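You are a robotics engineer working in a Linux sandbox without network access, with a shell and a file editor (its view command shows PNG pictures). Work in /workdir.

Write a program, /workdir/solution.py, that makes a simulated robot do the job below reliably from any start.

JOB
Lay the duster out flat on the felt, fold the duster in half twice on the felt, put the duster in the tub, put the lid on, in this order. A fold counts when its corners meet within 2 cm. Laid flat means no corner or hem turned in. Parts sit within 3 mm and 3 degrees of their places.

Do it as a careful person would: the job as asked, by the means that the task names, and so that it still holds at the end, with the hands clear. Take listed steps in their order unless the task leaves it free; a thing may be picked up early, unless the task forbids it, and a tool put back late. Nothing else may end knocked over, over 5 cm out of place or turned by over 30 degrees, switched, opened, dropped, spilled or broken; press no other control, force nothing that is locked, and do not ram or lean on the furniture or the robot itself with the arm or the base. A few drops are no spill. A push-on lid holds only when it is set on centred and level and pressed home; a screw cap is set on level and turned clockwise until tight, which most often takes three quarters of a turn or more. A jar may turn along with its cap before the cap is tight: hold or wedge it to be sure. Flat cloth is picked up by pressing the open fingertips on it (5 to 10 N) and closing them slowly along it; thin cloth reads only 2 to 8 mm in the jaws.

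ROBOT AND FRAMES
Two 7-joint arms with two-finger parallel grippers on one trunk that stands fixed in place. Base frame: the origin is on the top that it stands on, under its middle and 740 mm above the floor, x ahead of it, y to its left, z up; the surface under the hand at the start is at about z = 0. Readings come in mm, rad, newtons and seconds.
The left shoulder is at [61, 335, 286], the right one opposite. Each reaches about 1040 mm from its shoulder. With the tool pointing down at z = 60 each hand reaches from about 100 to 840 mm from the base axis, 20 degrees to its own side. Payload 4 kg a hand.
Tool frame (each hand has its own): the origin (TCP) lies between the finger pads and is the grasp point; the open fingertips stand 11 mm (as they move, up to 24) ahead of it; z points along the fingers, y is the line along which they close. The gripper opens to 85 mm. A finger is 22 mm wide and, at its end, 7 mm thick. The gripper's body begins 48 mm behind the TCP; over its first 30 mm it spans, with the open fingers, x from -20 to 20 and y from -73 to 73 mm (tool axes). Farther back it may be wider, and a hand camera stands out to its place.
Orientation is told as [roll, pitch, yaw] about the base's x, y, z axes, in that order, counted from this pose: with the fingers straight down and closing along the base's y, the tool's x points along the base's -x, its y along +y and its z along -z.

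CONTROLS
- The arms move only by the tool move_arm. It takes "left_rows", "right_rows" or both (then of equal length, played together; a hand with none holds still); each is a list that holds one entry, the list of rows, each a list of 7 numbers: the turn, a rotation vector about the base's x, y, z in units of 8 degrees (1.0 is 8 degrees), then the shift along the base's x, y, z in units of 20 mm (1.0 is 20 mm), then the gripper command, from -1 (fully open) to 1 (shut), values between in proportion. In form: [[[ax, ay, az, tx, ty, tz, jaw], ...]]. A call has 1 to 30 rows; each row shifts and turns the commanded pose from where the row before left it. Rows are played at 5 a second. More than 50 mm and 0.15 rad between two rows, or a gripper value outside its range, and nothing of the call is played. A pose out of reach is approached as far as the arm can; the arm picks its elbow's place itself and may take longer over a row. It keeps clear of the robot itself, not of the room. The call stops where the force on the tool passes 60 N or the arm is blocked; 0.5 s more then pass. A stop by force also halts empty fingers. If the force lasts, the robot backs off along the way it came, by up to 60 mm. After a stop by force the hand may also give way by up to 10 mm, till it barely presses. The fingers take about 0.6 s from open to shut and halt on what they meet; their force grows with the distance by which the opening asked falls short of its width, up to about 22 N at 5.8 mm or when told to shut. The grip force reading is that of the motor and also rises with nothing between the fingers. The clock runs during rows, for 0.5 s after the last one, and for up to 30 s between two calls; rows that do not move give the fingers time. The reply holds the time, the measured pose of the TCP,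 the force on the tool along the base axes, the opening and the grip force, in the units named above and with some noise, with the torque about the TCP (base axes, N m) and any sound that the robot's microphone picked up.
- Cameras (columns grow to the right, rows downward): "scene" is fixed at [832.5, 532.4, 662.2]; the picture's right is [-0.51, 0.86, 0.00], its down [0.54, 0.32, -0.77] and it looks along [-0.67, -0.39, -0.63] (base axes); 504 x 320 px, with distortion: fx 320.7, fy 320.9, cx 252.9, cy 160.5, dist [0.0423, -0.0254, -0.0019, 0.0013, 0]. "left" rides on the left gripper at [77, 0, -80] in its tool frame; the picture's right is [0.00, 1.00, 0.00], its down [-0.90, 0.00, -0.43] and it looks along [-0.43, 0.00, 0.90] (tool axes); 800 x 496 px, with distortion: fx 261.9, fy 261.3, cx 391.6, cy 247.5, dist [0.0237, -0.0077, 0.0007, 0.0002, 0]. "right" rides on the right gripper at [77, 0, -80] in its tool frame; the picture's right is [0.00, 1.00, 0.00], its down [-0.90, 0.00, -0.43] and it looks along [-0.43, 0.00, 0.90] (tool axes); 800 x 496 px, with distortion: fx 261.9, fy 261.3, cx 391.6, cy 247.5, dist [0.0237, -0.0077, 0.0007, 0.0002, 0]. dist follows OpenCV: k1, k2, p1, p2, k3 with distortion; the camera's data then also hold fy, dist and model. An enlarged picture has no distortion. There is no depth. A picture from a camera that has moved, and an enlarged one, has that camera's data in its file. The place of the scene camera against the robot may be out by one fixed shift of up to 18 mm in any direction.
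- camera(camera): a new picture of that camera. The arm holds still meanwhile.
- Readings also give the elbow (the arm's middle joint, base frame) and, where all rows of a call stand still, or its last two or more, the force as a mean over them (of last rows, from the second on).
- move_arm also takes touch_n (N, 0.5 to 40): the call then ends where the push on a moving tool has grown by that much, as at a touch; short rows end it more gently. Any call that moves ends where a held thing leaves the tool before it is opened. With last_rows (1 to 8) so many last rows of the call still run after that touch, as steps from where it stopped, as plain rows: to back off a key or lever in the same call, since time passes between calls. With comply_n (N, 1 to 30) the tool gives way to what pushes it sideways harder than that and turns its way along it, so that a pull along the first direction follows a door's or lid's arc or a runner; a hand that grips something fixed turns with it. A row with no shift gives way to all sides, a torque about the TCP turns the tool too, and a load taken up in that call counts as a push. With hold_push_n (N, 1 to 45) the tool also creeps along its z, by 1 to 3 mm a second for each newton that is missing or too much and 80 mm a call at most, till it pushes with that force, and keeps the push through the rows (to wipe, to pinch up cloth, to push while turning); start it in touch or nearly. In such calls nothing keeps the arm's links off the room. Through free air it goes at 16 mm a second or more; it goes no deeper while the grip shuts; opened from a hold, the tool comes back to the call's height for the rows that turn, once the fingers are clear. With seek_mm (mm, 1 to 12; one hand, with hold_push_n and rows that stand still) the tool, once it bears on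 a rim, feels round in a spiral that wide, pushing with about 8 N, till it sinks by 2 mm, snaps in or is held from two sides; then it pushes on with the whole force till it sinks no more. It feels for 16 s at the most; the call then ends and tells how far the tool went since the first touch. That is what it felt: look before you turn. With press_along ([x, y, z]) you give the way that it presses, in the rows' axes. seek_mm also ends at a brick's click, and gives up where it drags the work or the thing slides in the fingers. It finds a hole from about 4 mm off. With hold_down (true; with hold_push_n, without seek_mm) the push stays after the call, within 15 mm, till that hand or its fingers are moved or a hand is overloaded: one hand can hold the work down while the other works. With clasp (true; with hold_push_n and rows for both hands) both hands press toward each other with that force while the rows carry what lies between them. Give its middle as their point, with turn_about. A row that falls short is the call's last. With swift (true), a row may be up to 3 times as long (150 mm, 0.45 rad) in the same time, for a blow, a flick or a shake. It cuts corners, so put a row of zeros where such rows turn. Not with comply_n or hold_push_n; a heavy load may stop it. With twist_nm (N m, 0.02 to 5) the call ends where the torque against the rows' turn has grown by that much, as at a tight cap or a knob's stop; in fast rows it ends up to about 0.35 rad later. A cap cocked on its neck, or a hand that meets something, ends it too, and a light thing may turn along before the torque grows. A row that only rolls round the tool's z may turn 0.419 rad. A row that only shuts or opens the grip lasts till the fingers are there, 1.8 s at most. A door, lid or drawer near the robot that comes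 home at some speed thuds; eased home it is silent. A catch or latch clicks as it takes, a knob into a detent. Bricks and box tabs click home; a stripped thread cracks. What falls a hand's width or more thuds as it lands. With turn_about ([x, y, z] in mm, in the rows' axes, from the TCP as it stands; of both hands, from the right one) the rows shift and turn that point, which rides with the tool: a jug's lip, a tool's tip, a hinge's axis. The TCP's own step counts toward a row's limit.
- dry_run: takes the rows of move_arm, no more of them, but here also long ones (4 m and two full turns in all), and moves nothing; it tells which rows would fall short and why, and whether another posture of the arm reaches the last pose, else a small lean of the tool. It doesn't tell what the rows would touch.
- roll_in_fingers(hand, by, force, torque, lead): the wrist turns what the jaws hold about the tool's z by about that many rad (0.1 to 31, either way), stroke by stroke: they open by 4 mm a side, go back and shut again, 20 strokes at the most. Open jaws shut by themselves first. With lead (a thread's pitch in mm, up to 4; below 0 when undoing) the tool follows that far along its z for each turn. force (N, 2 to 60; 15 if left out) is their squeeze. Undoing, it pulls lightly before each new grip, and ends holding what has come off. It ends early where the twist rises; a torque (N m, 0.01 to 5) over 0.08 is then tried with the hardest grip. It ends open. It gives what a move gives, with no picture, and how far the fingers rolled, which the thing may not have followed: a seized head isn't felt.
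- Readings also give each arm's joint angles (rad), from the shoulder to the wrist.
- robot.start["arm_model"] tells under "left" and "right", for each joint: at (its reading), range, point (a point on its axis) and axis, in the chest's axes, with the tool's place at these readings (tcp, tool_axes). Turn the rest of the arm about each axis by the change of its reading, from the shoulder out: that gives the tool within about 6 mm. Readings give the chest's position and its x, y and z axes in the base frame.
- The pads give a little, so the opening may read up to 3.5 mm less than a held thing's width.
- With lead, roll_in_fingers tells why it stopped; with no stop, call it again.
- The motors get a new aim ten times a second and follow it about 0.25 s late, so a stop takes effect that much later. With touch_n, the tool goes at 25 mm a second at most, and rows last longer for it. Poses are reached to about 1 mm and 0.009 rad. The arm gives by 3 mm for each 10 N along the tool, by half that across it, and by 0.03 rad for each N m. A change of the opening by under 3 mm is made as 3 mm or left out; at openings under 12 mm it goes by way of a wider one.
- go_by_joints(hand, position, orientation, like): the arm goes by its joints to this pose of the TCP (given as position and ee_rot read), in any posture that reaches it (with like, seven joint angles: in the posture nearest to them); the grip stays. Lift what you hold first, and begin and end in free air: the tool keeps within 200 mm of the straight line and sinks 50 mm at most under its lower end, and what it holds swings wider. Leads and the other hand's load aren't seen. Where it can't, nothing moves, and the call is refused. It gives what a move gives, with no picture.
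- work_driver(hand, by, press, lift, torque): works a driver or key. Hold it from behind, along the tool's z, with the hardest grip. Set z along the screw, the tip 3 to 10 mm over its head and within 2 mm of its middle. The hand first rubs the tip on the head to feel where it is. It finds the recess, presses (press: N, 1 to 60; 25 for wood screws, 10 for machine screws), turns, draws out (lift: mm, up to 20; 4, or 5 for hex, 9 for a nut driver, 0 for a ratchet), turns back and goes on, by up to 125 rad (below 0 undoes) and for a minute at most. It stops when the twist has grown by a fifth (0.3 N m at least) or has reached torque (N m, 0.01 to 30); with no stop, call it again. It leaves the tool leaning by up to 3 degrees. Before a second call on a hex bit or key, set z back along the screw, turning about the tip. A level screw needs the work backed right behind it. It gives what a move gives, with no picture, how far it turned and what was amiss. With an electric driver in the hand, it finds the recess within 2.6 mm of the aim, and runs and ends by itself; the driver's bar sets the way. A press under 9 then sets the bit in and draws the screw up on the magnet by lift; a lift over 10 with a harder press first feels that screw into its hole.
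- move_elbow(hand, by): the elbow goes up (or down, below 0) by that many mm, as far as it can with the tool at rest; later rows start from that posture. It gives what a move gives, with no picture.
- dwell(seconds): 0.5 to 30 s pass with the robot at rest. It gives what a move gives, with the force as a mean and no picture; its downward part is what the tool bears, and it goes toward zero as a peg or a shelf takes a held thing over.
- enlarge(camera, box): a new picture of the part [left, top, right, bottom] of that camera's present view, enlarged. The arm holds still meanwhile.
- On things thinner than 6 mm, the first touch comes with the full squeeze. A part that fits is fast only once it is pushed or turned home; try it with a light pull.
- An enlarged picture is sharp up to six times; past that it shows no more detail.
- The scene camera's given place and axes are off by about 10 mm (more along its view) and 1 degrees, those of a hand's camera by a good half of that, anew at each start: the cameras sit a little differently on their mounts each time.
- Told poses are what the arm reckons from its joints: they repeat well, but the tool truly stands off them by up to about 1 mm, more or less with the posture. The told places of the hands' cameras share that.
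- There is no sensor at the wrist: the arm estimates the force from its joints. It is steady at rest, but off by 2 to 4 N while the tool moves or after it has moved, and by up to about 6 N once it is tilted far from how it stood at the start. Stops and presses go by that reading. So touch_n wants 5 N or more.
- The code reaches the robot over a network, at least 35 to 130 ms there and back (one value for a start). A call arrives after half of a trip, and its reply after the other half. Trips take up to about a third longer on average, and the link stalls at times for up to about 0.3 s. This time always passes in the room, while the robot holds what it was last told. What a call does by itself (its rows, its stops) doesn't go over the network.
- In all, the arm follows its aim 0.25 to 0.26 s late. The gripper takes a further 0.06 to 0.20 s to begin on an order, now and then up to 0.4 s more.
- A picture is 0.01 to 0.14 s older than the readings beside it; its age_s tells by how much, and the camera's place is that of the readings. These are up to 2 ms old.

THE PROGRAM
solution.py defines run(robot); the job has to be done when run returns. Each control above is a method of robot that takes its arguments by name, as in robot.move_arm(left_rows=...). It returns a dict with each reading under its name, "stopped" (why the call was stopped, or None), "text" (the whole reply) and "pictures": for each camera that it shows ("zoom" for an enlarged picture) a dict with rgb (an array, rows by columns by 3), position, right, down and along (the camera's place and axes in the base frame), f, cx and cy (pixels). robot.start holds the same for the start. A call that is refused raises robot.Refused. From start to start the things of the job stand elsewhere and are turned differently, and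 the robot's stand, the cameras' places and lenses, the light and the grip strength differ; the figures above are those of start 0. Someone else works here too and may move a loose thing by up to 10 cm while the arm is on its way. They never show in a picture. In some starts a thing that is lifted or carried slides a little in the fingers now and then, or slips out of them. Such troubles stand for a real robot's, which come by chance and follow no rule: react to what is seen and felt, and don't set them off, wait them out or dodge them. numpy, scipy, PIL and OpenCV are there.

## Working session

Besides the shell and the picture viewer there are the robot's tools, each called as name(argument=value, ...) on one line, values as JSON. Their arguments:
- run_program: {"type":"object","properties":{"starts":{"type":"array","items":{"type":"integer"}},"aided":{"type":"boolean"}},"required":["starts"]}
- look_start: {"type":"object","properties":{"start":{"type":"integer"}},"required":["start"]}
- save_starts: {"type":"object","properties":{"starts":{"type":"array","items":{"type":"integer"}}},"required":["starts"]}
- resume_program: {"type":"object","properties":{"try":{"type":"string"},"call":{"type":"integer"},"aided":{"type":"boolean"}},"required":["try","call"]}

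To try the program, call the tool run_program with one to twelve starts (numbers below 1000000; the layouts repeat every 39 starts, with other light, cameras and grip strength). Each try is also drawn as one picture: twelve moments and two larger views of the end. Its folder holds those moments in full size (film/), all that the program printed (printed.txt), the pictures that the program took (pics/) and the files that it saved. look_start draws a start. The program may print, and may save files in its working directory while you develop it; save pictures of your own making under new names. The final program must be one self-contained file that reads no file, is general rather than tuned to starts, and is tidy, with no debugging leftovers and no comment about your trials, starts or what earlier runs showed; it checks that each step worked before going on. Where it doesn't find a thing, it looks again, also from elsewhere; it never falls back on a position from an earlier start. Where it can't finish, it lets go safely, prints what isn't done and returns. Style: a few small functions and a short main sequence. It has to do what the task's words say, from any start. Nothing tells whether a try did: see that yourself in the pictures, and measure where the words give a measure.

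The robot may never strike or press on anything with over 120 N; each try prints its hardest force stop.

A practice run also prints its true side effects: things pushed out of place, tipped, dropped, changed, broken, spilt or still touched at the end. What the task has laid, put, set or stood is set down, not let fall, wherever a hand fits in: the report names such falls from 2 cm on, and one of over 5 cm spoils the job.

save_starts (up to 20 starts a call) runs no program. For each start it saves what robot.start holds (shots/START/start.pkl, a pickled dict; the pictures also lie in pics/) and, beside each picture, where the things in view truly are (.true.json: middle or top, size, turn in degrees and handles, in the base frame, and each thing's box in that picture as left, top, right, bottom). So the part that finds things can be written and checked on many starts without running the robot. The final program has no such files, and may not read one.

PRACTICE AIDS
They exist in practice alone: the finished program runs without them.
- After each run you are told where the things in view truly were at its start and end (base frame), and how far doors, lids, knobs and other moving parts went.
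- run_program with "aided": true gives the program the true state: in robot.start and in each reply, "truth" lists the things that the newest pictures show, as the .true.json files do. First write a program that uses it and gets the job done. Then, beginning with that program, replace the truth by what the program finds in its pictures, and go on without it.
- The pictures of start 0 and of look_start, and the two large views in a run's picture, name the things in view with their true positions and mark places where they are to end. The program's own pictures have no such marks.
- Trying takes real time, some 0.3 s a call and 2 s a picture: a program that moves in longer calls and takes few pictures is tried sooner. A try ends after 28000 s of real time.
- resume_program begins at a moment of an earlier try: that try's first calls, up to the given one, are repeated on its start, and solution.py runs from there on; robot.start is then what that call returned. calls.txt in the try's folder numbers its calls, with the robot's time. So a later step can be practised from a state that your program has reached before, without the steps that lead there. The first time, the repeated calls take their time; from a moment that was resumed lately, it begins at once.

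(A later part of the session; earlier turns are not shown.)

```bash
cd /workdir; cat src/d_bench.py
```

```text
# ---------------------------------------------------------------- the workplace

class Bench:
    """What is known of the table and the things on it, and the hands that work there."""

    def __init__(self, robot):
        self.robot, self.arms = robot, Arms(robot)
        self.random = np.random.default_rng(0)
        self.mounts, self.creeps, self.last_held, self.hitches = {}, {}, [], 0
        self.felt = self.tub = self.lid = self.wall = self.duster = self.middle = self.view = self.drape = self.hem = None

    def has_time(self):
        self.arms.state = self.robot.dwell(seconds=0.5)
        return self.arms.state['t'] < PATIENCE

    def strain(self, hand, pose):
        """The cost of a pose, from the arm's limits and from nearness to things; 0 is easy."""
        balls, excess = arm_balls(hand, pose)
        at, z, radius = balls[:, 0] + 1j * balls[:, 1], balls[:, 2], balls[:, 3]
        gaps = [gap(balls, MAST_BALLS) - 10, gap(balls[:len(HAND_BALLS)], BASE_BALLS) - 10, (z - radius)[4:].min(),
                FELT_TO_WALL - 50 - (along(at - self.felt.at, self.wall) + radius).max()]
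        for thing, top in ((self.tub, TUB.top), (self.lid, LID.top)):
            if thing and outside(thing, pose.at) > -55:
                gaps.append((np.hypot(np.maximum(outside(thing, at), 0), np.maximum(z - top, 0)) - radius).min() - 14)
        return sum(max(0, e) ** 2 for e in excess + [(12 - g) / 5 for g in gaps])

    def stance(self, hand, pose, leans=ANY_LEAN, back=0):
        """(cost, pose) for the easiest of these leans, added to the pose's own and then backed off along the tool."""
        best = np.inf, pose
        for lean in leans:
            if abs(lean) ** 2 * 6 >= best[0]:
                break
            leant = backed_off(pose._replace(lean=pose.lean + lean), back)
            best = min(best, (abs(lean) ** 2 * 6 + self.strain(hand, leant), leant), key=cost_of)
        return best

    def trouble(self, path):
        """The worst strain and crowding on the way along the path."""
        now, worst = self.arms.poses(), 0
        for stop in path:
            goal = {**now, **stop}
            for share in (0.34, 0.67, 1) if goal != now else ():
                poses = {hand: between(now[hand], goal[hand], share) for hand in HANDS}
                worst = max(worst, crowding(poses) + sum(self.strain(hand, poses[hand]) for hand in stop))
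            now = goal
        return worst

    def travel(self, goals):
        """Takes the hands through the air to these poses, by a way that is clear of the room and the robot."""
        now, found = self.arms.poses(), []
        if max(self.strain(hand, goal) for hand, goal in goals.items()) > 2 * OUT:
            raise Hitch('there is no room for the arm')
        bound = max(crowding({**now, **ends}) + sum(self.strain(hand, ends[hand]) for hand in goals) for ends in (now, goals))
        for path in air_paths(now, goals):
            cost = self.trouble(path) - bound
            if cost > 1:
                found.append((cost, path))
            elif self.arms.can_follow(path):
                break
        else:
            path = next((path for cost, path in sorted(found, key=cost_of)[:5] if cost < OUT and self.arms.can_follow(path)), None)
            if not path:
                raise Hitch('no clear way for the ' + ' and '.join(goals) + ' arm')
        self.arms.follow(path)
        self.arms.right_elbows(goals)

    def resting(self, hand, busy):
        """A pose for this hand that is out of the way of the other one's poses."""
        now, taken = self.arms.pose(hand), np.vstack([arm_balls(OTHER[hand], pose)[0] for pose in busy])

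        def cost(pose):
            strain = max(self.strain(hand, stop) for stop in air_way(hand, now, pose, 130, 1)[1:])
            apart = gap(arm_balls(hand, pose)[0], taken)
            return strain + abs(pose.at - now.at) / 300 - min(abs(pose.at - busy[0].at), 450) / 60 - min(apart, 150) / 15
        places = SHOULDER[hand] + 380 * np.exp(1j * np.radians(np.arange(-105, 106, 15)))
        return min([Pose(at, 230, bearing(hand, at) - np.pi, 0j) for at in places] + [now] * int(now.z > 150), key=cost)

    def go(self, goals, then=()):
        """Takes hands to their goals, and an idle hand out of the way of these and of the path that follows."""
        for idle in set(HANDS) - set(goals):
            rest = self.resting(idle, [stop[OTHER[idle]] for stop in (goals, *then)])
            if rest != self.arms.pose(idle):
                goals = {**goals, idle: rest}
        try:
            self.travel(goals)
        except Hitch:
            self.make_room(goals)
            self.travel(goals)

    def make_room(self, goals):
        """Takes the empty hands apart; one that finds no clear way makes a short step to where it is less cramped."""
        for hand in [hand for hand in HANDS * 2 if not self.arms.holds(hand)]:
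            now, other = self.arms.pose(hand), OTHER[hand]
            try:
                self.travel({hand: self.resting(hand, [self.arms.pose(other), goals.get(other, self.arms.pose(other))])})
            except Hitch:
                steps = [now._replace(at=now.at + 80 * way, z=max(now.z, 100)) for way in np.exp(1j * np.pi / 4 * np.arange(8))]
                steps.sort(key=lambda step: self.trouble([{hand: step}]) + self.strain(hand, step) - abs(step.at - self.arms.pose(other).at) / 50)
                for step in steps[:3]:
                    if self.arms.can_follow([{hand: step}]):
                        self.arms.follow([{hand: step}], 20)
                        break

    def outlooks(self, at, back, hands=HANDS, axis=None):
        """(cost, hand, pose) for looking down on a place, the best first."""
        found = []
        for hand, way in product(hands, (axis or self.felt.axis) * QUARTERS):
            yaw = wound(hand, at, np.angle(way))
            cost, pose = self.stance(hand, Pose(at + way * (300 - back) / 3.5, 0, yaw, 0j), back=back)
            x, y, _ = attitude(pose).apply([-77, 0, 104])
            cost += (abs(pose.at + complex(x, y) - at) / 80) ** 2 + abs(yaw - self.arms.pose(hand).yaw) / 4
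            found.append((cost + abs(at - SHOULDER[hand]) / 500 + (hand not in self.mounts), hand, pose))
        return sorted(found, key=cost_of)

    def picture(self, camera, close=False):
        if close:
            picture = self.robot.enlarge(camera=camera, box=[140, 0, 660, 322])['pictures']['zoom']
        else:
            picture = self.robot.camera(camera=camera)['pictures'][camera]
        return View(picture, self.mounts.get(camera, np.zeros(6)))

    def view_from(self, outlooks, close=True):
        """A picture from the first of these outlooks that a hand gets to."""
        for _, hand, pose in outlooks[:4]:
            self.arms.jaws[hand] = OPEN
            try:
                self.go({hand: pose})
            except Hitch:
                continue
            self.view = self.picture(hand, close)
            return self.view
        raise Hitch('no hand gets to look there')

    def all_views(self):
        return [self.picture(camera) for camera in ('scene',) + HANDS]

    def calibrate(self, hand):
        """Finds the felt exactly, and how the hand's camera sits on its mount, from views of the felt's edges."""
        views, outlooks = [], self.outlooks(self.felt.at, 380, [hand])
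        ordered = sorted(outlooks[:3], key=lambda outlook: outlook[2].yaw)
        if abs(ordered[0][2].yaw - self.arms.pose(hand).yaw) > abs(ordered[-1][2].yaw - self.arms.pose(hand).yaw):
            ordered.reverse()
        for outlook in ordered:
            try:
                views.append(self.view_from([outlook], close=False))
            except Hitch:
                continue
        felt = len(views) > 1 and search(views, FELT, self.felt.at, 120)
        felt = felt and refine(views, FELT, felt, calibrate=True)
        if not felt:
            raise Hitch('the felt is not seen from above')
        self.felt, self.mounts[hand] = felt, views[0].mount
        return views

    def look_down(self, at, back, axis=None):
        """A close view of the place from above, by a calibrated camera."""
        hand = self.outlooks(at, back, axis=axis)[0][1]
        if hand not in self.mounts:
            self.calibrate(hand)
        return self.view_from(self.outlooks(at, back, [hand], axis))

    def measure(self, kind, guess):
        """The tub's or the lid's exact place, looked for near the guess and then all over the table."""
        for _ in range(4):
            if guess:
                view = self.look_down(guess.at, 235 + kind.top, guess.axis)
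                seen = search([view], kind, guess.at, 130)
                exact = seen and abs(seen.at - guess.at) < 30 and refine([view], kind, seen)
                if exact and abs(exact.side - kind.side) < 9:
                    return exact
            guess = guess and seen or search(self.all_views(), kind, self.felt.at, 550)
        raise Hitch(f'the {kind.name} is not to be seen')

    def keep_track(self, view):
        """Measures the tub or the lid anew if the view shows it away from its place."""
        for name, kind in (('tub', TUB), ('lid', LID)):
            if strayed(view, kind, getattr(self, name)):
                with suppress(Hitch):
                    setattr(self, name, self.measure(kind, getattr(self, name)))
                    plan_lays(self)

    def outline(self):
        """The duster's outline from above; it is looked for where it was last and then all over the table."""
        for _ in range(5):
            ring = duster_ring([self.look_down(self.duster, 300)], self.duster, 330, 1.2, self.felt, self.tub)
            if ring is not None and abs(ring.mean() - self.duster) < 70:
                self.duster = ring.mean()
                self.keep_track(self.view)
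                return ring
            if ring is None:
                ring = duster_ring(self.all_views(), self.felt.at, 650, 4, self.felt, self.tub)
            self.duster = self.felt.at + 300 * self.random.normal(size=2) @ [1, 1j] if ring is None else ring.mean()
        raise Hitch('the duster is not to be seen')


def cost_of(entry):
    return entry[0]


def survey(bench):
    """Looks for the things, and where one is missed, again with the cameras higher up and turned."""
    for turn in (0.6, -0.6, 1.2, 0):
        try:
            return find_things(bench)
        except Hitch:
            bench.arms.play(bench.arms.rows([{hand: pose._replace(z=330, yaw=bearing(hand, pose.at) - np.pi + turn)
                                              for hand, pose in bench.arms.poses().items()}], 40, 0.14))
    find_things(bench)


def find_things(bench):
    """Finds the felt, the wall, the tub, the lid and the duster."""
    views = bench.all_views()
    felt = bench.felt = search(views, FELT, 300, 700)
    if not felt:
        raise Hitch('the felt is not to be seen')
    tub, lid = search(views, TUB, felt.at, 450), search(views, LID, felt.at, 550)
    # The felt lies at the table's front edge, so nothing stands beyond that side; the wall is opposite.
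    standing = np.array([MAST, *SHOULDER.values()] + [thing.at for thing in (tub, lid) if thing]) - felt.at
    bench.wall = -min(felt.axis * QUARTERS, key=lambda way: along(standing, way).max())
    views += bench.calibrate(bench.outlooks((tub or felt).at, 285)[0][1])
    bench.tub = bench.measure(TUB, tub)
    bench.lid = bench.measure(LID, search(views, LID, felt.at, 550))
    ring = duster_ring(views, felt.at, 650, 4, bench.felt, bench.tub)
    bench.duster = felt.at if ring is None else ring.mean()
    plan_lays(bench)
```

```bash
cd /workdir; cat src/e_cloth.py
```

```text
# ---------------------------------------------------------------- pinching and laying cloth

def middle_of(poses):
    return np.mean([pose.at for pose in poses.values()])


def stances(bench, poses):
    """(cost, poses) with the leans that the arms need; near the table a hand's two fingers stay level."""
    cost, leant = 0, {}
    for hand, pose in poses.items():
        way, inward = np.exp(1j * pose.yaw), middle_of(poses) - pose.at
        splay = way * along(inward, way) / (abs(inward) + 1) * max(0, 100 - abs(inward)) / 800
        strain, leant[hand] = bench.stance(hand, pose._replace(lean=splay), ANY_LEAN if pose.z > 40 else SIDE_LEAN * way)
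        cost += strain
    return cost + crowding(leant), leant


def touching(poses):
    """The poses shifted so that the lower edges of leaning fingertips touch where their middles were."""
    return {hand: pose._replace(at=pose.at + 9 * pose.lean / max(abs(pose.lean), 0.2)) for hand, pose in poses.items()}


def pinch_stances(bench, grips):
    """(cost, poses) for every way to share the grips out among the hands, the best first."""
    found = []
    for hands, sides in product(permutations(HANDS, len(grips)), product((1j, -1j), repeat=len(grips))):
        cost, poses = stances(bench, {hand: Pose(grip.at, 0, wound(hand, grip.at, np.angle(grip.inward * side)), 0j)
                                      for hand, grip, side in zip(hands, grips, sides)})
        found.append((cost, touching(poses)))
    return sorted(found, key=cost_of)


def clutter(bench, points, overhang=-20):
    """The cost of cloth lying at these points, off the felt or against other things."""
    gaps = [overhang - outside(bench.felt, points), FELT.side / 2 + along(points - bench.felt.at, bench.wall),
            outside(bench.tub, points) - 20, outside(bench.lid, points) - 12]
    gaps += [abs(points - post) - 66 for post in (MAST, *SHOULDER.values())]
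    return sum((max(0, -gap.min()) / 11) ** 2 for gap in gaps)


def rectangle(length, width):
    ring = np.exp(2j * np.pi * np.arange(48) / 48)
    ring /= np.maximum(abs(ring.real), abs(ring.imag))
    return (ring.real * length + 1j * ring.imag * width) / 2


def lay_plans(bench, held, ahead, lay, limit=OUT):
    """(cost, way, path) for hanging the cloth over a spot's far end (4 stops) and drawing it down; the best first."""
    middle, height, plans = middle_of(held), max(pose.z for pose in held.values()), []
    high = lay.length + 50
    for spot_cost, centre, way in lay.spots:
        end, turn = centre + way * lay.behind, np.angle(way / ahead)
        across = end - way * lay.run - middle
        stops = [(middle + across * share, turn * share, max(z * high, min(height, high)))
                 for share, z in ((0, 0.45), (0.3, 0.9), (0.65, 1), (1, 1))]
        stops += [(end + way * s, turn, z) for s, z in ((15 - lay.run, lay.length + 22), (130 - lay.run, lay.length - 35),
                                                        (-lay.length / 2 + 8, lay.length / 2 - 5), (-15, 32), (10, 14), (0, 2))]
        base, worst, path = spot_cost + abs(turn) / 3 + abs(across) / 800, 0, []
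        for at, angle, z in reversed(stops):
            if base + worst >= limit:
                break
            cost, poses = stances(bench, {hand: Pose(at + (pose.at - middle) * np.exp(1j * angle), z, pose.yaw + angle, 0j)
                                          for hand, pose in held.items()})
            worst, path = max(worst, cost), [poses] + path
        if base + worst < limit:
            plans.append((base + worst, way, path))
            limit = min(limit, base + worst + 2)
    return sorted(plans, key=cost_of)


def best_move(bench, moves):
    """Of (cost, move)s the one that costs least with the arms' strain, its pinching poses and the path after them.

    After hitches the choice is left more and more to chance, so that they are not repeated."""
    limit, best = min(moves, key=cost_of)[0] + 3 * OUT, None
    for doubt, move in sorted(moves, key=cost_of):
        for cost, poses in pinch_stances(bench, move.grips) if doubt < limit else ():
            base = doubt + cost / 2 + bench.random.uniform(0, 0.6 + 3 * min(bench.hitches, 5))
            if cost < OUT and base < limit:
                for lay_cost, _, path in lay_plans(bench, poses, move.ahead, move.lay, min(OUT, 2 * (limit - base)))[:1]:
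                    limit, best = base + lay_cost / 2, (move, poses, path)
    if not best:
        raise Hitch('the duster lies out of reach')
    return best


def hover(bench, poses, widths, then, ring=None):
    """Takes the open fingers over their places; with a ring, sees that the duster still lies so."""
    bench.arms.jaws.update(zip(poses, widths))
    bench.go({hand: backed_off(pose, 70) for hand, pose in poses.items()}, then)
    if ring is not None and not all(still_there(bench.picture(hand), ring, pose.at, 10) for hand, pose in poses.items()):
        raise Hitch('the duster has been moved')


def touch_down(bench, poses):
    bench.arms.follow([{hand: backed_off(pose, 22) for hand, pose in poses.items()}], 20)
    bench.arms.feel([{hand: backed_off(pose, 1) for hand, pose in poses.items()}], 5, 7)


def pinch(bench, poses, force, creeps=(0, 0)):
    """Presses the hovering fingers on the cloth and shuts them, each hand creeping as given meanwhile."""
    arms, width = bench.arms, max(bench.arms.jaws[hand] for hand in poses)
    touch_down(bench, poses)
    arms.rub(dict(zip(poses, creeps)), 0, force, 6)
    bench.creeps = {hand: creep / np.exp(1j * poses[hand].yaw) for hand, creep in zip(poses, creeps)}
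    if not all(map(arms.holds, poses)):
        wipe_off(bench, width + 6)
        raise Hitch('the pinch took nothing')


def try_hold(bench, hands, width):
    """Lifts the pinched cloth a little, and lays it back if a hand turns out to have lost it."""
    arms, down = bench.arms, bench.arms.poses(hands)
    arms.play(arms.rows([raised(down, 35)] * 3, 12, 0.14))
    if not all(map(arms.holds, hands)):
        arms.play(arms.rows([raised(down, 3)], 12, 0.14))
        wipe_off(bench, width + 6)
        raise Hitch('the pinch did not hold')


def hang(bench, hands, ahead, lay):
    """Carries the cloth to where it hangs ready to be laid; returns the way that it will be drawn and that path."""
    for _, way, path in lay_plans(bench, bench.arms.poses(hands), ahead, lay, 2 * OUT)[:6]:
        if bench.arms.can_follow(path):
            bench.arms.follow(path[:4])
            bench.duster = middle_of(path[-1]) - way * lay.behind
            return way, path[4:]
    raise Hitch('there is no way to lay the duster from this hold')


def wipe_off(bench, width):
    """Lets go of a pinch on the table: the fingers press and wipe back the way they crept as they open."""
    arms = bench.arms
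    held = arms.poses(bench.creeps)
    bench.last_held = [pose.at for pose in held.values()]
    arms.rub({hand: -1.47 * bench.creeps[hand] * np.exp(1j * pose.yaw) for hand, pose in held.items()}, width, 5, 3)
    arms.follow([raised(arms.poses(held), 70)], 25)


def set_down(bench):
    """After a hitch: one hand lowers what is still held, on the felt if it can; then the hands let go and rise."""
    arms = bench.arms
    bench.hitches += 1
    high = [hand for hand in HANDS if arms.holds(hand) and arms.pose(hand).z > 40]
    if high:
        hand = min(high, key=lambda hand: abs(bench.middle - SHOULDER[hand]))
        arms.set_jaws([OTHER[hand]], 45)
        with suppress(Hitch):
            yaw = bearing(hand, bench.middle) - bearing(hand, arms.pose(hand).at) + arms.pose(hand).yaw
            bench.go({hand: bench.stance(hand, Pose(bench.middle, 60, yaw, 0j))[1]})
        arms.feel([{hand: arms.pose(hand)._replace(z=10)}], 20, 10)
        bench.duster = arms.pose(hand).at
    for hand in HANDS:
        arms.set_jaws([hand], max(arms.jaws[hand], 45))
    for hand in HANDS:
        if arms.pose(hand).z < 90:
            arms.play(arms.rows([{hand: backed_off(arms.pose(hand), 90 - arms.pose(hand).z)}], 25, 0.14))


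def felt_spots(bench, length, width, onward):
    """The best (cost, middle, way)s for cloth of this size on the felt; onward(middle, way) costs the next step."""
    spots, shape = [], rectangle(length, width)
    room = (FELT.side - width) / 2 - 12
    for way in bench.felt.axis * np.exp(2j * np.pi * np.arange(24) / 24):
        fits = sorted([(clutter(bench, middle + way * shape) + abs(middle - bench.middle) / 400, middle)
                       for middle in grid(bench.felt.at, room, room / 4, bench.felt.axis).ravel()], key=cost_of)
        spots += [(cost, middle, way) for cost, middle in fits if cost < fits[0][0] + 1]
    spots = sorted(spots, key=cost_of)
    spots = [spot for spot in spots if spot[0] < spots[0][0] + 4]
    spots = sorted([(cost + onward(middle, way), middle, way) for cost, middle, way in spots[::len(spots) // 150 + 1]], key=cost_of)
    kept = []
    for cost, middle, way in spots:
        if not any(abs(way - other) < 0.3 and abs(middle - near) < 45 for _, near, other in kept):
            kept.append((cost - spots[0][0], middle, way))
    return kept[:16]


# ---------------------------------------------------------------- spreading the duster

CORNER_WIDTH, CREASE_WIDTH = 38, 46
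GRIP_TURNS = ((0, 0), (2.5, 0.7), (2.5, -0.7))  # (doubt, turn of the fingers from a corner's diagonal)s


def corner_grip(corner, turn=0):
    return Grip(corner.at + corner.inward * np.clip(29 - corner.blunt, 18, 27), corner.inward * np.exp(1j * turn))


def plan_lays(bench):
    """Plans how the duster is laid on the felt, from a hem or from one corner, so that two hands reach it afterwards."""
    def two_hands(middle, outwards, size):
        return pinch_stances(bench, [Grip(middle + size * out, -out) for out in outwards])[0][0] / 2

    def onward(middle, way):
        costs = (extra + two_hands(middle, hem * unit(1 + np.array([1j, -1j])), 178) for extra, hem in ((0, -way), (1, 1j * way), (1, -1j * way)))
        tail, over_edge = next(costs), max(0, along(bench.felt.at - middle + 236 * way, bench.wall) - 150) / 50
        return over_edge + (tail if tail < 1.5 else min(tail, *costs))
    bench.middle = bench.felt.at
    bench.hem = Lay(266, 350, 114, felt_spots(bench, DUSTER_SIDE, DUSTER_SIDE, onward))
    bench.middle = middle = bench.hem.spots[0][1]
    kite = np.r_[np.linspace(-250, 200, 12), 100j, -100j]
    drapes = [(clutter(bench, middle + way * kite, 30) / 2 + min(two_hands(middle, (way, -way), 160), 6), middle, way)
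              for way in bench.felt.axis * np.exp(2j * np.pi * np.arange(12) / 12)]
    bench.drape = Lay(380, 440, 165, sorted(drapes, key=cost_of))


def falseness(corner):
    """How little this looks like one of the duster's own corners, lying open."""
    return min(max((corner.angle - np.pi / 2) / 0.25, (np.pi / 2 - corner.angle) / 0.8) + max(0, corner.blunt - 3) / 4, 4)


def spreading_moves(ring, drape, hem, last_held):
    """(doubt, move)s: two corners for two hands, best those of one hem; else any point of the outline for one hand."""
    corners, moves = corners_of(ring), []
    for a, b in permutations(corners, 2):
        length, ahead = abs(b.at - a.at), -1j * unit(b.at - a.at)
        beyond = along(ring - a.at, ahead)
        if length > 150 and beyond.max() < 25 - beyond.min():
            lesser, greater = sorted(map(falseness, (a, b)))
            doubt = lesser + greater / 2 + max(0, 285 - length) / 50 + 1.5 * (length > 325) + beyond.max() / 25
            doubt += sum(abs(corner.at - at) < 75 for corner in (a, b) for at in last_held) ** 2 * (len(last_held) - 1) * 0.6
            moves += [(doubt + one + other, Move([corner_grip(a, turn), corner_grip(b, other_turn)], ahead, hem))
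                      for (one, turn), (other, other_turn) in product(GRIP_TURNS, repeat=2)]
    for corner in corners:
        moves.append((11 + falseness(corner) - abs(corner.at - ring.mean()) / 150, Move([corner_grip(corner)], -corner.inward, drape)))
    for point, inward in zip(ring[::25], 1j * unit(np.roll(ring, -8) - np.roll(ring, 8))[::25]):
        moves.append((15, Move([Grip(point + 24 * inward, inward)], -inward, drape)))
    return moves


def stretch(bench, sure):
    """Draws the hands apart until the cloth between them is taut: by a little where it is sure to be a whole hem."""
    arms = bench.arms

    def apart(by):
        held = arms.poses()
        return [{hand: pose._replace(at=pose.at + by / 2 * unit(pose.at - middle_of(held))) for hand, pose in held.items()}]

    def span():
        return abs(arms.pose('left').at - arms.pose('right').at)
    arms.follow(apart(np.clip(234 - span(), 5, 12) if sure else 4), 3)
    if not sure and arms.feel(apart(max(285 - span(), 4)), 2, 3.5):
        arms.follow(apart(-5))


def spread(bench, ring, moves):
    """One round of lifting the duster and laying it down again."""
    nearly_flat = area(ring) > 0.89 * DUSTER_SIDE ** 2
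    move, poses, path = best_move(bench, moves)
    hands = list(poses)
    hover(bench, poses, [CORNER_WIDTH] * 2, path, ring if nearly_flat else None)
    pinch(bench, poses, 7, [grip.inward * (CORNER_WIDTH / 2 - 2) for grip in move.grips])
    try_hold(bench, hands, CORNER_WIDTH)
    way, path = hang(bench, hands, move.ahead, move.lay)
    if len(hands) == 2:
        stretch(bench, nearly_flat and abs(move.grips[0].at - move.grips[1].at) > 238)
        _, path = hang(bench, hands, way, move.lay)
    bench.arms.follow(path, 25)
    wipe_off(bench, CORNER_WIDTH + 6)


def smooth(bench, ring):
    """Presses on both ends of each slack hem that two hands reach, and pulls it straight."""
    arms, quad = bench.arms, quad_of(ring)
    spots = quad + 26 * unit(ring.mean() - quad)
    for ends, slack in zip(zip(spots, np.roll(spots, -1)), DUSTER_SIDE - abs(np.roll(quad, -1) - quad)):
        way = unit(ends[1] - ends[0])
        cost, poses = min((stances(bench, {hand: Pose(at, 0, wound(hand, at, np.angle(way * turn)), 0j) for hand, at, turn in zip(hands, ends, turns)})
                           for hands, turns in product(permutations(HANDS), product(QUARTERS, repeat=2))), key=cost_of)
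        if slack > 6 and cost < OUT / 2:
            hover(bench, poses, (0, 0), ())
            touch_down(bench, poses)
            arms.rub(dict(zip(poses, np.array([-1, 1]) * way * min(7 + slack / 2, 22))), 0, 6, 4)
            arms.follow([raised(arms.poses(), 60)], 25)


def turned_in(ring):
    """The corners of the open duster that have no point; each with its place if it had one."""
    quad, found = quad_of(ring), []
    for index, (before, corner, after) in enumerate(zip(np.roll(quad, 1), quad, np.roll(quad, -1))):
        inward = unit(unit(before - corner) + unit(after - corner))
        depth = along(ring - corner, inward)
        if depth.min() > 10 or np.ptp(along(ring[depth < depth.min() + 8], 1j * inward)) > 31:
            found.append(Corner(corner, inward, np.pi / 2, depth.min(), index))
    return found


def sweep_out(bench, ring, corner):
    """Pins the cloth behind a corner with one finger, while the other skims outward and opens what lies folded on top."""
    arms, width = bench.arms, np.clip(2 * corner.blunt + 12, 38, 80)
    cost, poses = pinch_stances(bench, [Grip(corner.at + corner.inward * (width + 6), corner.inward)])[0]
    if cost < OUT:
        poses = {hand: pose._replace(lean=pose.lean - 0.04 * corner.inward) for hand, pose in poses.items()}
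        hover(bench, poses, [0], ())
        touch_down(bench, poses)
        arms.rub({hand: -corner.inward * width / 2 for hand in poses}, width, 5, 4)
        arms.follow([raised(arms.poses(poses), 70)], 25)


def turn_over(bench, ring, corner):
    """Lifts the duster by its sides, away from this corner, and lays it on its face: what was tucked under is on top."""
    moves, lay = [], Lay(212, 296, 63, bench.hem.spots)
    for first in (corner.index + 1, corner.index + 2):
        a, b, c, d = np.roll(quad_of(ring), -first)
        across, ways = unit(b - a), (unit(d - a), unit(c - b))
        grips = [Grip(a + 80 * ways[0] + 18 * across, ways[0]), Grip(b + 80 * ways[1] - 18 * across, ways[1])]
        moves.append((0, Move(grips, unit(sum(ways)), lay)))
    move, poses, path = best_move(bench, moves)
    hover(bench, poses, [CREASE_WIDTH] * 2, path, ring)
    pinch(bench, poses, 7)
    try_hold(bench, HANDS, CREASE_WIDTH)
    path = hang(bench, HANDS, move.ahead, lay)[1]
    bench.arms.follow(path[:-2] + [raised(path[-1], 9)], 25)
    release_crease(bench)


def release_crease(bench):
    bench.last_held = [pose.at for pose in bench.arms.poses().values()]
    bench.arms.set_jaws(HANDS, 18)
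    bench.arms.follow([raised(bench.arms.poses(), 70)], 25)


def lies_open(bench, ring, share):
    """Whether the duster lies on the felt as a square that covers this share of its full size."""
    quad = quad_of(ring)
    return (area(ring) > share * DUSTER_SIDE ** 2 and outside(bench.felt, ring).max() < 8
            and abs(quad - np.roll(quad, 1)).min() > share * DUSTER_SIDE)


def lies_flat(bench, ring):
    """Whether the duster lies fully open on the felt, with four pointed corners and straight hems."""
    return (lies_open(bench, ring, 0.945) and outside(bench.felt, ring).max() < 0 and not turned_in(ring)
            and all(stray < 12 for _, _, stray in sides_of(ring, corners_of(ring))))


def sweep_corners(bench, ring, corners):
    for corner in corners:
        sweep_out(bench, ring, corner)
    return bench.outline() if corners else ring


def tidy(bench, ring):
    """Opens the corners of the open duster and straightens its hems; returns its outline then."""
    for _ in range(2):
        ring = sweep_corners(bench, ring, turned_in(ring))
        if not lies_open(bench, ring, 0.86) or any(corner.blunt > 13 for corner in turned_in(ring)):
            break
        smooth(bench, ring)
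        ring = bench.outline()
        if lies_flat(bench, ring) or not lies_open(bench, ring, 0.93):
            break
    return ring


def untuck(bench, ring):
    """Turns the duster over, opens the corners at its far end and lays it out from there."""
    def far(at):
        return min(abs(at - held) for held in bench.last_held) > 120
    turn_over(bench, ring, max(turned_in(ring), key=lambda corner: corner.blunt))
    ring = bench.outline()
    ring = sweep_corners(bench, ring, [corner for corner in turned_in(ring) if far(corner.at)])
    spread(bench, ring, [(doubt + 6 * sum(not far(grip.at) for grip in move.grips), move)
                         for doubt, move in spreading_moves(ring, bench.drape, bench.hem, [])])


def flatten(bench, ring):
    """Lays the duster out, beginning with this outline, until it lies flat; returns its outline then."""
    untidy = 0
    while bench.has_time():
        try:
            ring = bench.outline() if ring is None else ring
            if lies_open(bench, ring, 0.86) and bench.hitches < 2:
                ring = tidy(bench, ring)
                if lies_flat(bench, ring):
                    return ring
            tucked = lies_open(bench, ring, 0.84) and bool(turned_in(ring))
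            untidy += tucked
            if tucked and untidy % 2 == 0:
                untuck(bench, ring)
            else:
                crowded = 6 * bench.hitches * (outside(bench.felt, ring.mean()) > 0)
                spread(bench, ring, [(doubt + crowded * len(move.grips), move)
                                     for doubt, move in spreading_moves(ring, bench.drape, bench.hem, bench.last_held)])
            bench.hitches = 0
        except Hitch:
            set_down(bench)
        ring = None
    raise Hitch('the duster does not come to lie flat')
```

```bash
cd /workdir; cat src/f_fold.py src/f_tub.py
```

```text
# ---------------------------------------------------------------- folding

HALF = DUSTER_SIDE / 2
FOLD_LAY = ((-215, 160), (-205, 125), (-140, 100), (-75, 65), (-25, 28), (0, 11))  # (ahead of the end, height)s
RIDGE_WIDTH = 56


def carried(held, to, turn, z):
    """The hands' poses after they are taken together to that middle and height, and turned about it."""
    spin, level = np.exp(1j * turn), np.mean([pose.z for pose in held.values()])
    return {hand: Pose(to + (pose.at - middle_of(held)) * spin, z + pose.z - level, pose.yaw + turn, pose.lean * spin)
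            for hand, pose in held.items()}


def steady_stances(bench, stops, limit):
    """(cost, first poses) with one sideways lean for each hand that serves at all the stops."""
    cost, leans = 0, {}
    for hand in stops[0]:
        best = limit, 0
        for lean in SIDE_LEAN:
            worst = 40 * lean ** 2
            for pose in (stop[hand] for stop in stops):
                if worst < best[0]:
                    worst = max(worst, 40 * lean ** 2 + bench.strain(hand, pose._replace(lean=pose.lean + lean * np.exp(1j * pose.yaw))))
            best = min(best, (worst, lean), key=cost_of)
        cost, leans[hand] = cost + best[0], best[1]
        if cost >= limit:
            return np.inf, None
    leant = [{hand: pose._replace(lean=pose.lean + leans[hand] * np.exp(1j * pose.yaw)) for hand, pose in stop.items()} for stop in stops]
    cost += max(map(crowding, leant))
    return (cost, leant[0]) if cost < limit else (np.inf, None)


def holds_of(grips):
    """Every way to share two grips out among the hands; near each other, they lean apart, the first one most."""
    apart = grips[1].at - grips[0].at
    splays = np.array([0.3, -0.13]) * unit(apart) * (abs(apart) < HALF)
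    for hands, sides in product(permutations(HANDS), product((1j, -1j), repeat=2)):
        yield {hand: Pose(grip.at, 0, wound(hand, grip.at, np.angle(grip.inward * side)), splay)
               for hand, grip, side, splay in zip(hands, grips, sides, splays)}


def fold_path(held, ahead, middle, way):
    """Lifts a crease, and draws it down that way so that the halves lie on each other with their middle there."""
    end, turn = middle + way * 62, np.angle(way / ahead)
    start, (run, top) = middle_of(held), FOLD_LAY[0]
    rise = [carried(held, start + (end + way * run - start) * share, turn * share, z) for share, z in ((0, 100), (0, top), (0.5, top))]
    return rise + [carried(held, end + way * s, turn, z) for s, z in FOLD_LAY]


def fold_cost(bench, held, ahead, middle, way, limit):
    """(cost, pinching poses) for a fold by this hold."""
    path = fold_path(held, ahead, middle, way)
    cost, poses = steady_stances(bench, [held, path[-1], path[3]], limit)
    return cost + abs(np.angle(way / ahead)) / 2 + abs(middle - 45 * way - middle_of(held)) / 400, poses


def best_fold(bench, creases, spots):
    """The pinching poses, the side that they face, and the spot for the easiest fold along one of these creases."""
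    best, limit = None, 2 * OUT
    holds = [(held, grips[0].inward * side) for grips in creases for held in holds_of(grips) for side in (1, -1)
             if steady_stances(bench, [held], OUT)[0] < OUT]
    for (spot_cost, middle, way), (held, ahead) in product(spots, holds):
        if spot_cost < limit and along(way, ahead) > -0.1:
            cost, poses = fold_cost(bench, held, ahead, middle, way, min(OUT, limit - spot_cost))
            if spot_cost + cost < limit:
                best, limit = (touching(poses), ahead, middle, way), spot_cost + cost
    if not best:
        raise Hitch('the hands do not reach to fold the duster')
    return best


def fold_spots(bench, width, onward):
    """(cost, middle, way)s on the felt for a folded duster of this width; onward(middle, way) costs the next step."""
    spots, shape, trail = [], rectangle(HALF + 20, width + 10), np.linspace(-0.5j, 0.5j, 7) * width - 140
    for way in bench.felt.axis * np.exp(2j * np.pi * np.arange(12) / 12):
        for middle in grid(bench.felt.at, 105, 52.5, bench.felt.axis).ravel():
            cost = clutter(bench, middle + way * shape, -10) + clutter(bench, middle + way * trail, 30) / 8
            if cost < 3:
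                spots.append((cost + onward(middle, way), middle, way))
    return sorted(spots, key=cost_of)


def second_fold_cost(bench, middle, way):
    best = OUT
    for held in holds_of([Grip(middle + s * way, 1j * way) for s in (-34, 60)]):
        for ahead, shift in product((1j * way, -1j * way), (0, -60)):
            best = min(best, fold_cost(bench, held, ahead, middle + shift * ahead, ahead, best)[0])
    return best


def facing(ring, way):
    """The outline's corners, beginning with the side that faces that way."""
    quad = quad_of(ring)
    return np.roll(quad, -np.argmax(along(quad + np.roll(quad, -1), way)))


def lay_crease(bench, held, ahead, middle, way):
    path, bench.duster = fold_path(held, ahead, middle, way), middle
    bench.arms.follow(path[:4], 25)
    bench.arms.follow(path[4:], 20)
    release_crease(bench)


def as_reached(bench, poses):
    return {hand: pose._replace(at=bench.arms.pose(hand).at) for hand, pose in poses.items()}


def lopsidedness(bench, hand, at, way):
    """How much farther the hand's camera sees the duster reach from this place that way than the other."""
    view, steps = bench.picture(hand), np.arange(-190, 191)
    points = at + way * (steps + 1j * np.arange(-45, 46, 3)[:, None])
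    reached = steps[(view.read(view.warm & (view.blue < -0.16), points, 2) > 0.5).sum(0) > 7]
    if not len(reached):
        raise Hitch('the duster has been moved')
    return reached.max() + reached.min()


def pinch_middle(bench, poses, way):
    """Pinches a crease with the hovering hands; while one half comes out longer, again and nearer to that end."""
    even = {hand: lopsidedness(bench, hand, pose.at, way) for hand, pose in poses.items()}
    for _ in range(3):
        pinch(bench, poses, 9)
        errors = {hand: lopsidedness(bench, hand, bench.arms.pose(hand).at, way) - even[hand] for hand in poses}
        if max(map(abs, errors.values())) < 10:
            return as_reached(bench, poses)
        wipe_off(bench, CREASE_WIDTH)
        poses = {hand: pose._replace(at=pose.at + way * errors[hand] / 2) for hand, pose in poses.items()}
    raise Hitch('the halves do not come out even')


def fold_once(bench, ring):
    """Lifts the flat duster by the middles of two hems and lays it down double; returns the way to its crease."""
    quad = quad_of(ring)
    middles, creases = (quad + np.roll(quad, -1)) / 2, []
    for a, b in (middles[::2], middles[1::2]):
        across = unit(b - a)
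        creases.append([Grip(a + 18 * across, 1j * across), Grip(b - 18 * across, 1j * across)])
    poses, *lay = best_fold(bench, creases, fold_spots(bench, DUSTER_SIDE, lambda *spot: second_fold_cost(bench, *spot)))
    hover(bench, poses, [CREASE_WIDTH] * 2, fold_path(poses, *lay), ring)
    lay_crease(bench, pinch_middle(bench, poses, lay[0]), *lay)
    return lay[-1]


def skimming(pose):
    """The pose with the fingertips just over the cloth."""
    return backed_off(pose, 4 + 11 * abs(pose.lean))


def take_ridge(bench, poses, way):
    """Pinches the folded edge and lifts it, which raises both layers as a ridge between the other hand's fingers."""
    arms, (at_hems, at_fold) = bench.arms, poses
    lifter = pinch_middle(bench, {at_fold: poses[at_fold]}, way)[at_fold]
    held, inward = {at_hems: skimming(poses[at_hems])}, unit(poses[at_hems].at - poses[at_fold].at)
    arms.follow([held], 20)
    arms.follow([{at_fold: lifter._replace(at=lifter.at + 4 * inward, z=44)}], 15)
    arms.set_jaws([at_hems], 13)
    held[at_fold] = lifter._replace(z=held[at_hems].z + 6)
    arms.follow([held], 15)
    arms.set_jaws([at_hems], 0)
    if not arms.holds(at_hems):
        raise Hitch('the ridge was missed')
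    held[at_fold] = held[at_fold]._replace(at=lifter.at - 2 * inward)
    return held


def fold_again(bench, ring, to_crease):
    """Lifts the doubled duster across its middle and lays it down fourfold; returns the way to the new crease."""
    quad = facing(ring, -to_crease)
    across, hems = 1j * unit(quad[1] - quad[0]), quad[:2].mean()
    fold = hems + across * along(quad[2:].mean() - hems, across)
    crease = [Grip(fold - 102 * across, 1j * across), Grip(fold - 8 * across, 1j * across)]
    spots = fold_spots(bench, HALF + 30, lambda middle, way: stowing_plan(bench, Grip(middle + 52 * way, -way), ROUGH_LEANS)[0])
    poses, *lay = best_fold(bench, [crease], spots)
    hover(bench, poses, (RIDGE_WIDTH, CREASE_WIDTH), fold_path(poses, *lay), ring)
    lay_crease(bench, take_ridge(bench, poses, lay[0]), *lay)
    return lay[-1]


def is_folded(bench, ring, to_crease, width):
    """Whether the duster lies on the felt as a neat oblong; a layer that is askew or short makes another stand out."""
    quad = facing(ring, to_crease)
    local = (ring - quad[:2].mean()) / (1j * unit(quad[1] - quad[0]))
    return (HALF - 22 < local.real.max() < HALF + 10 and width - 20 < np.ptp(local.imag) < width + 14
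            and area(ring) > 0.84 * HALF * width and outside(bench.felt, ring).max() < 5)


# ---------------------------------------------------------------- the tub

TUB_LAY = ((-130, 155), (-115, 125), (-60, 100), (-15, 72), (15, 52), (30, 30), (32, 16))  # (ahead of its middle, height)s
TUB_LEANS = [complex(pitch, roll) for roll in (0, 0.15, -0.15, 0.3, -0.3) for pitch in (0.2, 0.4, 0)]
ROUGH_LEANS = [0.3, 0.2 + 0.25j, 0.2 - 0.25j]
BITE_WIDTH, FOUR_LAYERS = 46, 4


def tub_path(held, ahead, tub, way, lean):
    """Lifts the folded duster by its crease and draws it over the tub's rim and down inside, that way."""
    (hand, pose), top = *held.items(), TUB_LAY[0][1]
    lay = [Pose(tub.at + way * s, z, pose.yaw + np.angle(way / ahead), way * lean) for s, z in TUB_LAY]
    rise = [between(pose, lay[0], share)._replace(z=z) for share, z in ((0, top / 2), (0.15, top), (0.6, top))]
    return [{hand: stop} for stop in rise + lay]


def stowing_plan(bench, grip, leans):
    """(cost, pinching pose, way, lean) for the easiest way to take the duster to the tub by this grip."""
    best = 2 * OUT, None, 0, 0
    for hand, side in product(HANDS, (1j, -1j)):
        yaw = wound(hand, grip.at, np.angle(grip.inward * side))
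        pinch_cost, pose = bench.stance(hand, Pose(grip.at, 0, yaw, 0j), SIDE_LEAN * np.exp(1j * yaw))
        for way, lean in product(bench.tub.axis * QUARTERS, leans):
            cost = pinch_cost + 30 * abs(pose.lean) ** 2 + 25 * lean.imag ** 2 + 3 * (lean.real - 0.25) ** 2
            cost += abs(np.angle(-way / grip.inward)) / 2 + abs(bench.tub.at - 130 * way - grip.at) / 300
            if cost < best[0]:
                path = tub_path({hand: pose}, -grip.inward, bench.tub, way, lean)
                cost += max(bench.strain(hand, path[k][hand]) for k in (2, 3, -1))
                best = min(best, (cost, {hand: pose}, way, lean), key=cost_of)
    return best


def stow(bench, ring, to_crease):
    """Takes the crease, which stands up a little with all layers in it, and lays the duster in the tub."""
    arms, quad = bench.arms, facing(ring, to_crease)
    ahead = -1j * unit(quad[1] - quad[0])
    bench.tub = bench.measure(TUB, bench.tub)
    _, poses, way, lean = stowing_plan(bench, Grip(quad[:2].mean() - 14 * ahead, -ahead), TUB_LEANS)
    if not poses:
        raise Hitch('no hand reaches both the duster and the tub')
    (hand, pose), = poses.items()
    hover(bench, poses, [BITE_WIDTH], tub_path(poses, ahead, bench.tub, way, lean), ring)
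    arms.follow([{hand: backed_off(pose, 30)}], 20)
    arms.feel([{hand: skimming(pose)}], 5, 8)
    arms.rub({hand: -16 * ahead}, 0, 0, 0)
    if arms.state[hand + '_opening'] < FOUR_LAYERS:
        raise Hitch('the pinch missed some layers')
    lay_in_tub(bench, {hand: arms.pose(hand)._replace(yaw=pose.yaw, lean=pose.lean)}, ahead, way, lean)


def lay_in_tub(bench, held, ahead, way, lean):
    """Draws the duster over the rim, looks whether the tub still stands there, and lowers it inside."""
    arms, (hand,) = bench.arms, held
    for _ in range(4):
        path = tub_path(held, ahead, bench.tub, way, lean)
        arms.follow(path[:4], 25)
        arms.follow(path[4:7], 18)
        seen = locate(bench.picture(hand), FULL_TUB, bench.tub.at, 130)
        if not seen or abs(seen.at - bench.tub.at) < 9:
            break
        held, ahead, bench.tub = arms.poses(held), way, seen
        way = max(seen.axis * QUARTERS, key=lambda quarter: along(quarter, ahead))
    if arms.feel(path[7:], 5, 12) and arms.pose(hand).z > 25:
        raise Hitch('the hand met the tub')
    arms.set_jaws([hand], 30)
    arms.follow([raised(arms.poses(held), 70)], 20)


def tub_contents(bench):
    """The outline of the duster if most of it lies in the tub, else None."""
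    bench.tub = bench.measure(FULL_TUB, bench.tub)
    ring = duster_ring([bench.view], bench.tub.at, 200, 1.2, bench.felt, None)
    return ring if ring is not None and outside(bench.tub, ring.mean()) < 0 else None


def lies_neatly(bench, ring):
    """Whether the duster lies within the tub's walls, still folded to a square."""
    sides = cv2.minAreaRect(np.float32(np.c_[ring.real, ring.imag]))[1]
    return outside(bench.tub, ring).max() < 0 and HALF - 28 < min(sides) and max(sides) < HALF + 18 and area(ring) > 0.86 * np.prod(sides)


def fetch_out(bench, ring):
    """Lifts the duster out of the tub and lays it on the felt."""
    middle = bench.tub.at + (ring.mean() - bench.tub.at) * min(1, 25 / abs(ring.mean() - bench.tub.at))
    moves = [(0, Move([Grip(middle, way)], ahead, bench.drape)) for way in bench.tub.axis * QUARTERS[:2] for ahead in QUARTERS]
    move, poses, path = best_move(bench, moves)
    hover(bench, raised(poses, 14), [BITE_WIDTH], path)
    pinch(bench, raised(poses, 14), 8)
    bench.arms.follow(hang(bench, list(poses), move.ahead, move.lay)[1], 25)
    wipe_off(bench, CORNER_WIDTH)


def fold_and_stow(bench):
    """Takes each step only when the pictures show that the one before it worked; else it begins anew."""
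    creases, stowed = [], False
    while bench.has_time():
        try:
            ring = tub_contents(bench) if stowed else None
            if ring is not None:
                if len(creases) == 2 and lies_neatly(bench, ring):
                    return
                creases = []
                fetch_out(bench, ring)
            ring, stowed = bench.outline(), False
            if len(creases) == 2 and is_folded(bench, ring, creases[1], HALF):
                stowed = True
                stow(bench, ring, creases[1])
            elif creases and is_folded(bench, ring, creases[0], DUSTER_SIDE):
                creases = [creases[0], fold_again(bench, ring, creases[0])]
            else:
                creases = []
                creases = [fold_once(bench, flatten(bench, ring))]
        except Hitch:
            set_down(bench)
    raise Hitch('it does not come to lie folded in the tub')


# ---------------------------------------------------------------- the lid

KNOB = 28
ASKEW_LID = LID._replace(top=33)


def sized_up(view, kind, seen):
    """The true place of a lid that was looked for at the kind's height, and its true height, from its apparent size."""
    x, y, z = view.frame(view.mount)[0]
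    scale = kind.side / seen.side
    return Square(complex(x, y) + (seen.at - complex(x, y)) * scale, seen.axis, kind.side), z - (z - kind.top) * scale


def find_lid(bench):
    """The lid and the height of its top: on the table, on the tub, or roughly where it leans on something."""
    for attempt in range(6):
        view = bench.look_down(bench.lid.at, 270, bench.lid.axis)
        rough = search([view], ASKEW_LID, bench.lid.at, 130)
        if rough and abs(rough.at - bench.lid.at) < 35:
            seen = refine([view], ASKEW_LID, rough)
            if seen or attempt > 1:
                return sized_up(view, ASKEW_LID, seen) if seen else (rough, ASKEW_LID.top)
        bench.lid = rough or search(bench.all_views(), ASKEW_LID, bench.felt.at, 550) or bench.tub
    raise Hitch('the lid is not to be seen')


def moved_with(pose, lid, goal, about=0):
    """The hand's pose that puts the lid square on the goal's place, by a turn of about that much."""
    turn = about + np.angle((goal.axis / lid.axis / np.exp(1j * about)) ** 4) / 4
    return Pose(goal.at + (pose.at - lid.at) * np.exp(1j * turn), pose.z, pose.yaw + turn, pose.lean * np.exp(1j * turn))


def lid_plan(bench, lid, top, goal):
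    """The hand, its pose at the knob just over the lid's plate, and its turn for taking the lid to the goal."""
    found = []
    for hand, heading, lean, quarter in product(HANDS, np.arange(12) * np.pi / 6, SIDE_LEAN, QUARTERS):
        turn = np.angle(goal.axis * quarter / lid.axis)
        if abs(turn) < 2:
            knob = Pose(lid.at, top + 14 + 11 * abs(lean), wound(hand, lid.at, heading), lean * np.exp(1j * heading))
            take = backed_off(knob, -12)
            put = moved_with(take, lid, goal, turn)
            strain = max(bench.strain(hand, pose._replace(z=110)) for pose in (take, between(take, put, 0.5), put))
            found.append((strain + 12 * lean ** 2 + abs(turn) / 2, hand, take, turn))
    return min(found, key=cost_of)[1:]


def grip_knob(bench, hand, take, lid, top):
    """Lowers the open fingers round the knob while the lid is seen to stay, and shuts them."""
    arms = bench.arms
    arms.jaws[hand] = 66
    bench.go({hand: backed_off(take, 55)})
    for back in (30, 0):
        seen = locate(bench.picture(hand), LID._replace(top=top), lid.at, 130)
        if not seen or abs(seen.at - lid.at) > (15 if top == ASKEW_LID.top else 5):
            raise Hitch('the lid has been moved')
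        arms.feel([{hand: backed_off(take, back)}], 5, 9)
    arms.set_jaws([hand], KNOB + 6)
    arms.set_jaws([hand], 0)
    if abs(arms.state[hand + '_opening'] - KNOB) > 5:
        raise Hitch('the knob was missed')


def lower_lid(bench, hand, goal, top, turn=0):
    """Carries the gripped lid over the goal, squares it by sight, and presses it down; tells if it came to that height."""
    arms, pose = bench.arms, bench.arms.pose(hand)
    clear = pose._replace(z=max(pose.z + 10, 82))
    arms.follow([{hand: clear}, {hand: moved_with(clear, bench.lid, goal, turn)}], 20)
    pose, view = arms.pose(hand), bench.picture(hand)
    kind = LID._replace(top=pose.z - 3)
    bench.lid, height = sized_up(view, kind, locate(view, kind, pose.at, 30) or goal._replace(side=LID.side))
    home = moved_with(pose, bench.lid, goal)._replace(z=pose.z - height + top)
    arms.follow([{hand: home._replace(z=home.z + 14)}], 15)
    arms.feel([{hand: home._replace(z=home.z - 9)}], 3, 15)
    bench.lid = goal
    if 3.5 < arms.pose(hand).z - home.z < 10 and top > LID.top:
        arms.play({hand: [[0] * 6 + [1]] * 2}, hold_push_n=15, seek_mm=5, press_along=[0, 0, -1])
    return arms.pose(hand).z - home.z < 3.5


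def let_go(bench):
    """Sets down what is held, opens the fingers and draws low hands back."""
    arms = bench.arms
    for hand in HANDS:
        if arms.holds(hand) and arms.state[hand + '_contact_force'][2] < 8:
            arms.feel([{hand: arms.pose(hand)._replace(z=6)}], 5, 9)
        if arms.jaws[hand] < 60:
            arms.set_jaws([hand], 60)
        if arms.pose(hand).z < 100:
            arms.play(arms.rows([{hand: backed_off(arms.pose(hand), 50)}], 25, 0.14))


def put_lid_on(bench):
    """Seats the lid on the tub; where it does not go home it is laid on the felt, and tub and lid are measured anew."""
    aside, seated = Square(bench.middle, bench.felt.axis, LID.side), False
    for _ in range(10):
        try:
            lid, top = find_lid(bench)
            bench.lid = lid
            if seated and abs(top - SEATED_LID.top) < 5 and abs(lid.at - bench.tub.at) < 15:
                return
            seated, goal = False, aside
            if top < 20:
                goal = bench.tub = bench.measure(FULL_TUB, bench.tub)
            hand, take, turn = lid_plan(bench, lid, top, goal)
            grip_knob(bench, hand, take, lid, top)
            seated = goal is not aside and lower_lid(bench, hand, goal, SEATED_LID.top, turn)
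            if not seated:
                lower_lid(bench, hand, aside, LID.top, turn if goal is aside else 0)
        except Hitch:
            pass
        let_go(bench)
    raise Hitch('it does not go home')


def run(robot):
    bench = Bench(robot)
    for step, undone in ((survey, 'nothing is done'), (fold_and_stow, 'the duster is not put away and the lid is not on'),
                         (put_lid_on, 'the lid is not on')):
        try:
            step(bench)
        except (Hitch, robot.Refused) as hitch:
            print(f'Unfinished, {undone}: {hitch}.')
            return let_go(bench)
    print('The duster lies folded in the tub and the lid is on.')
```

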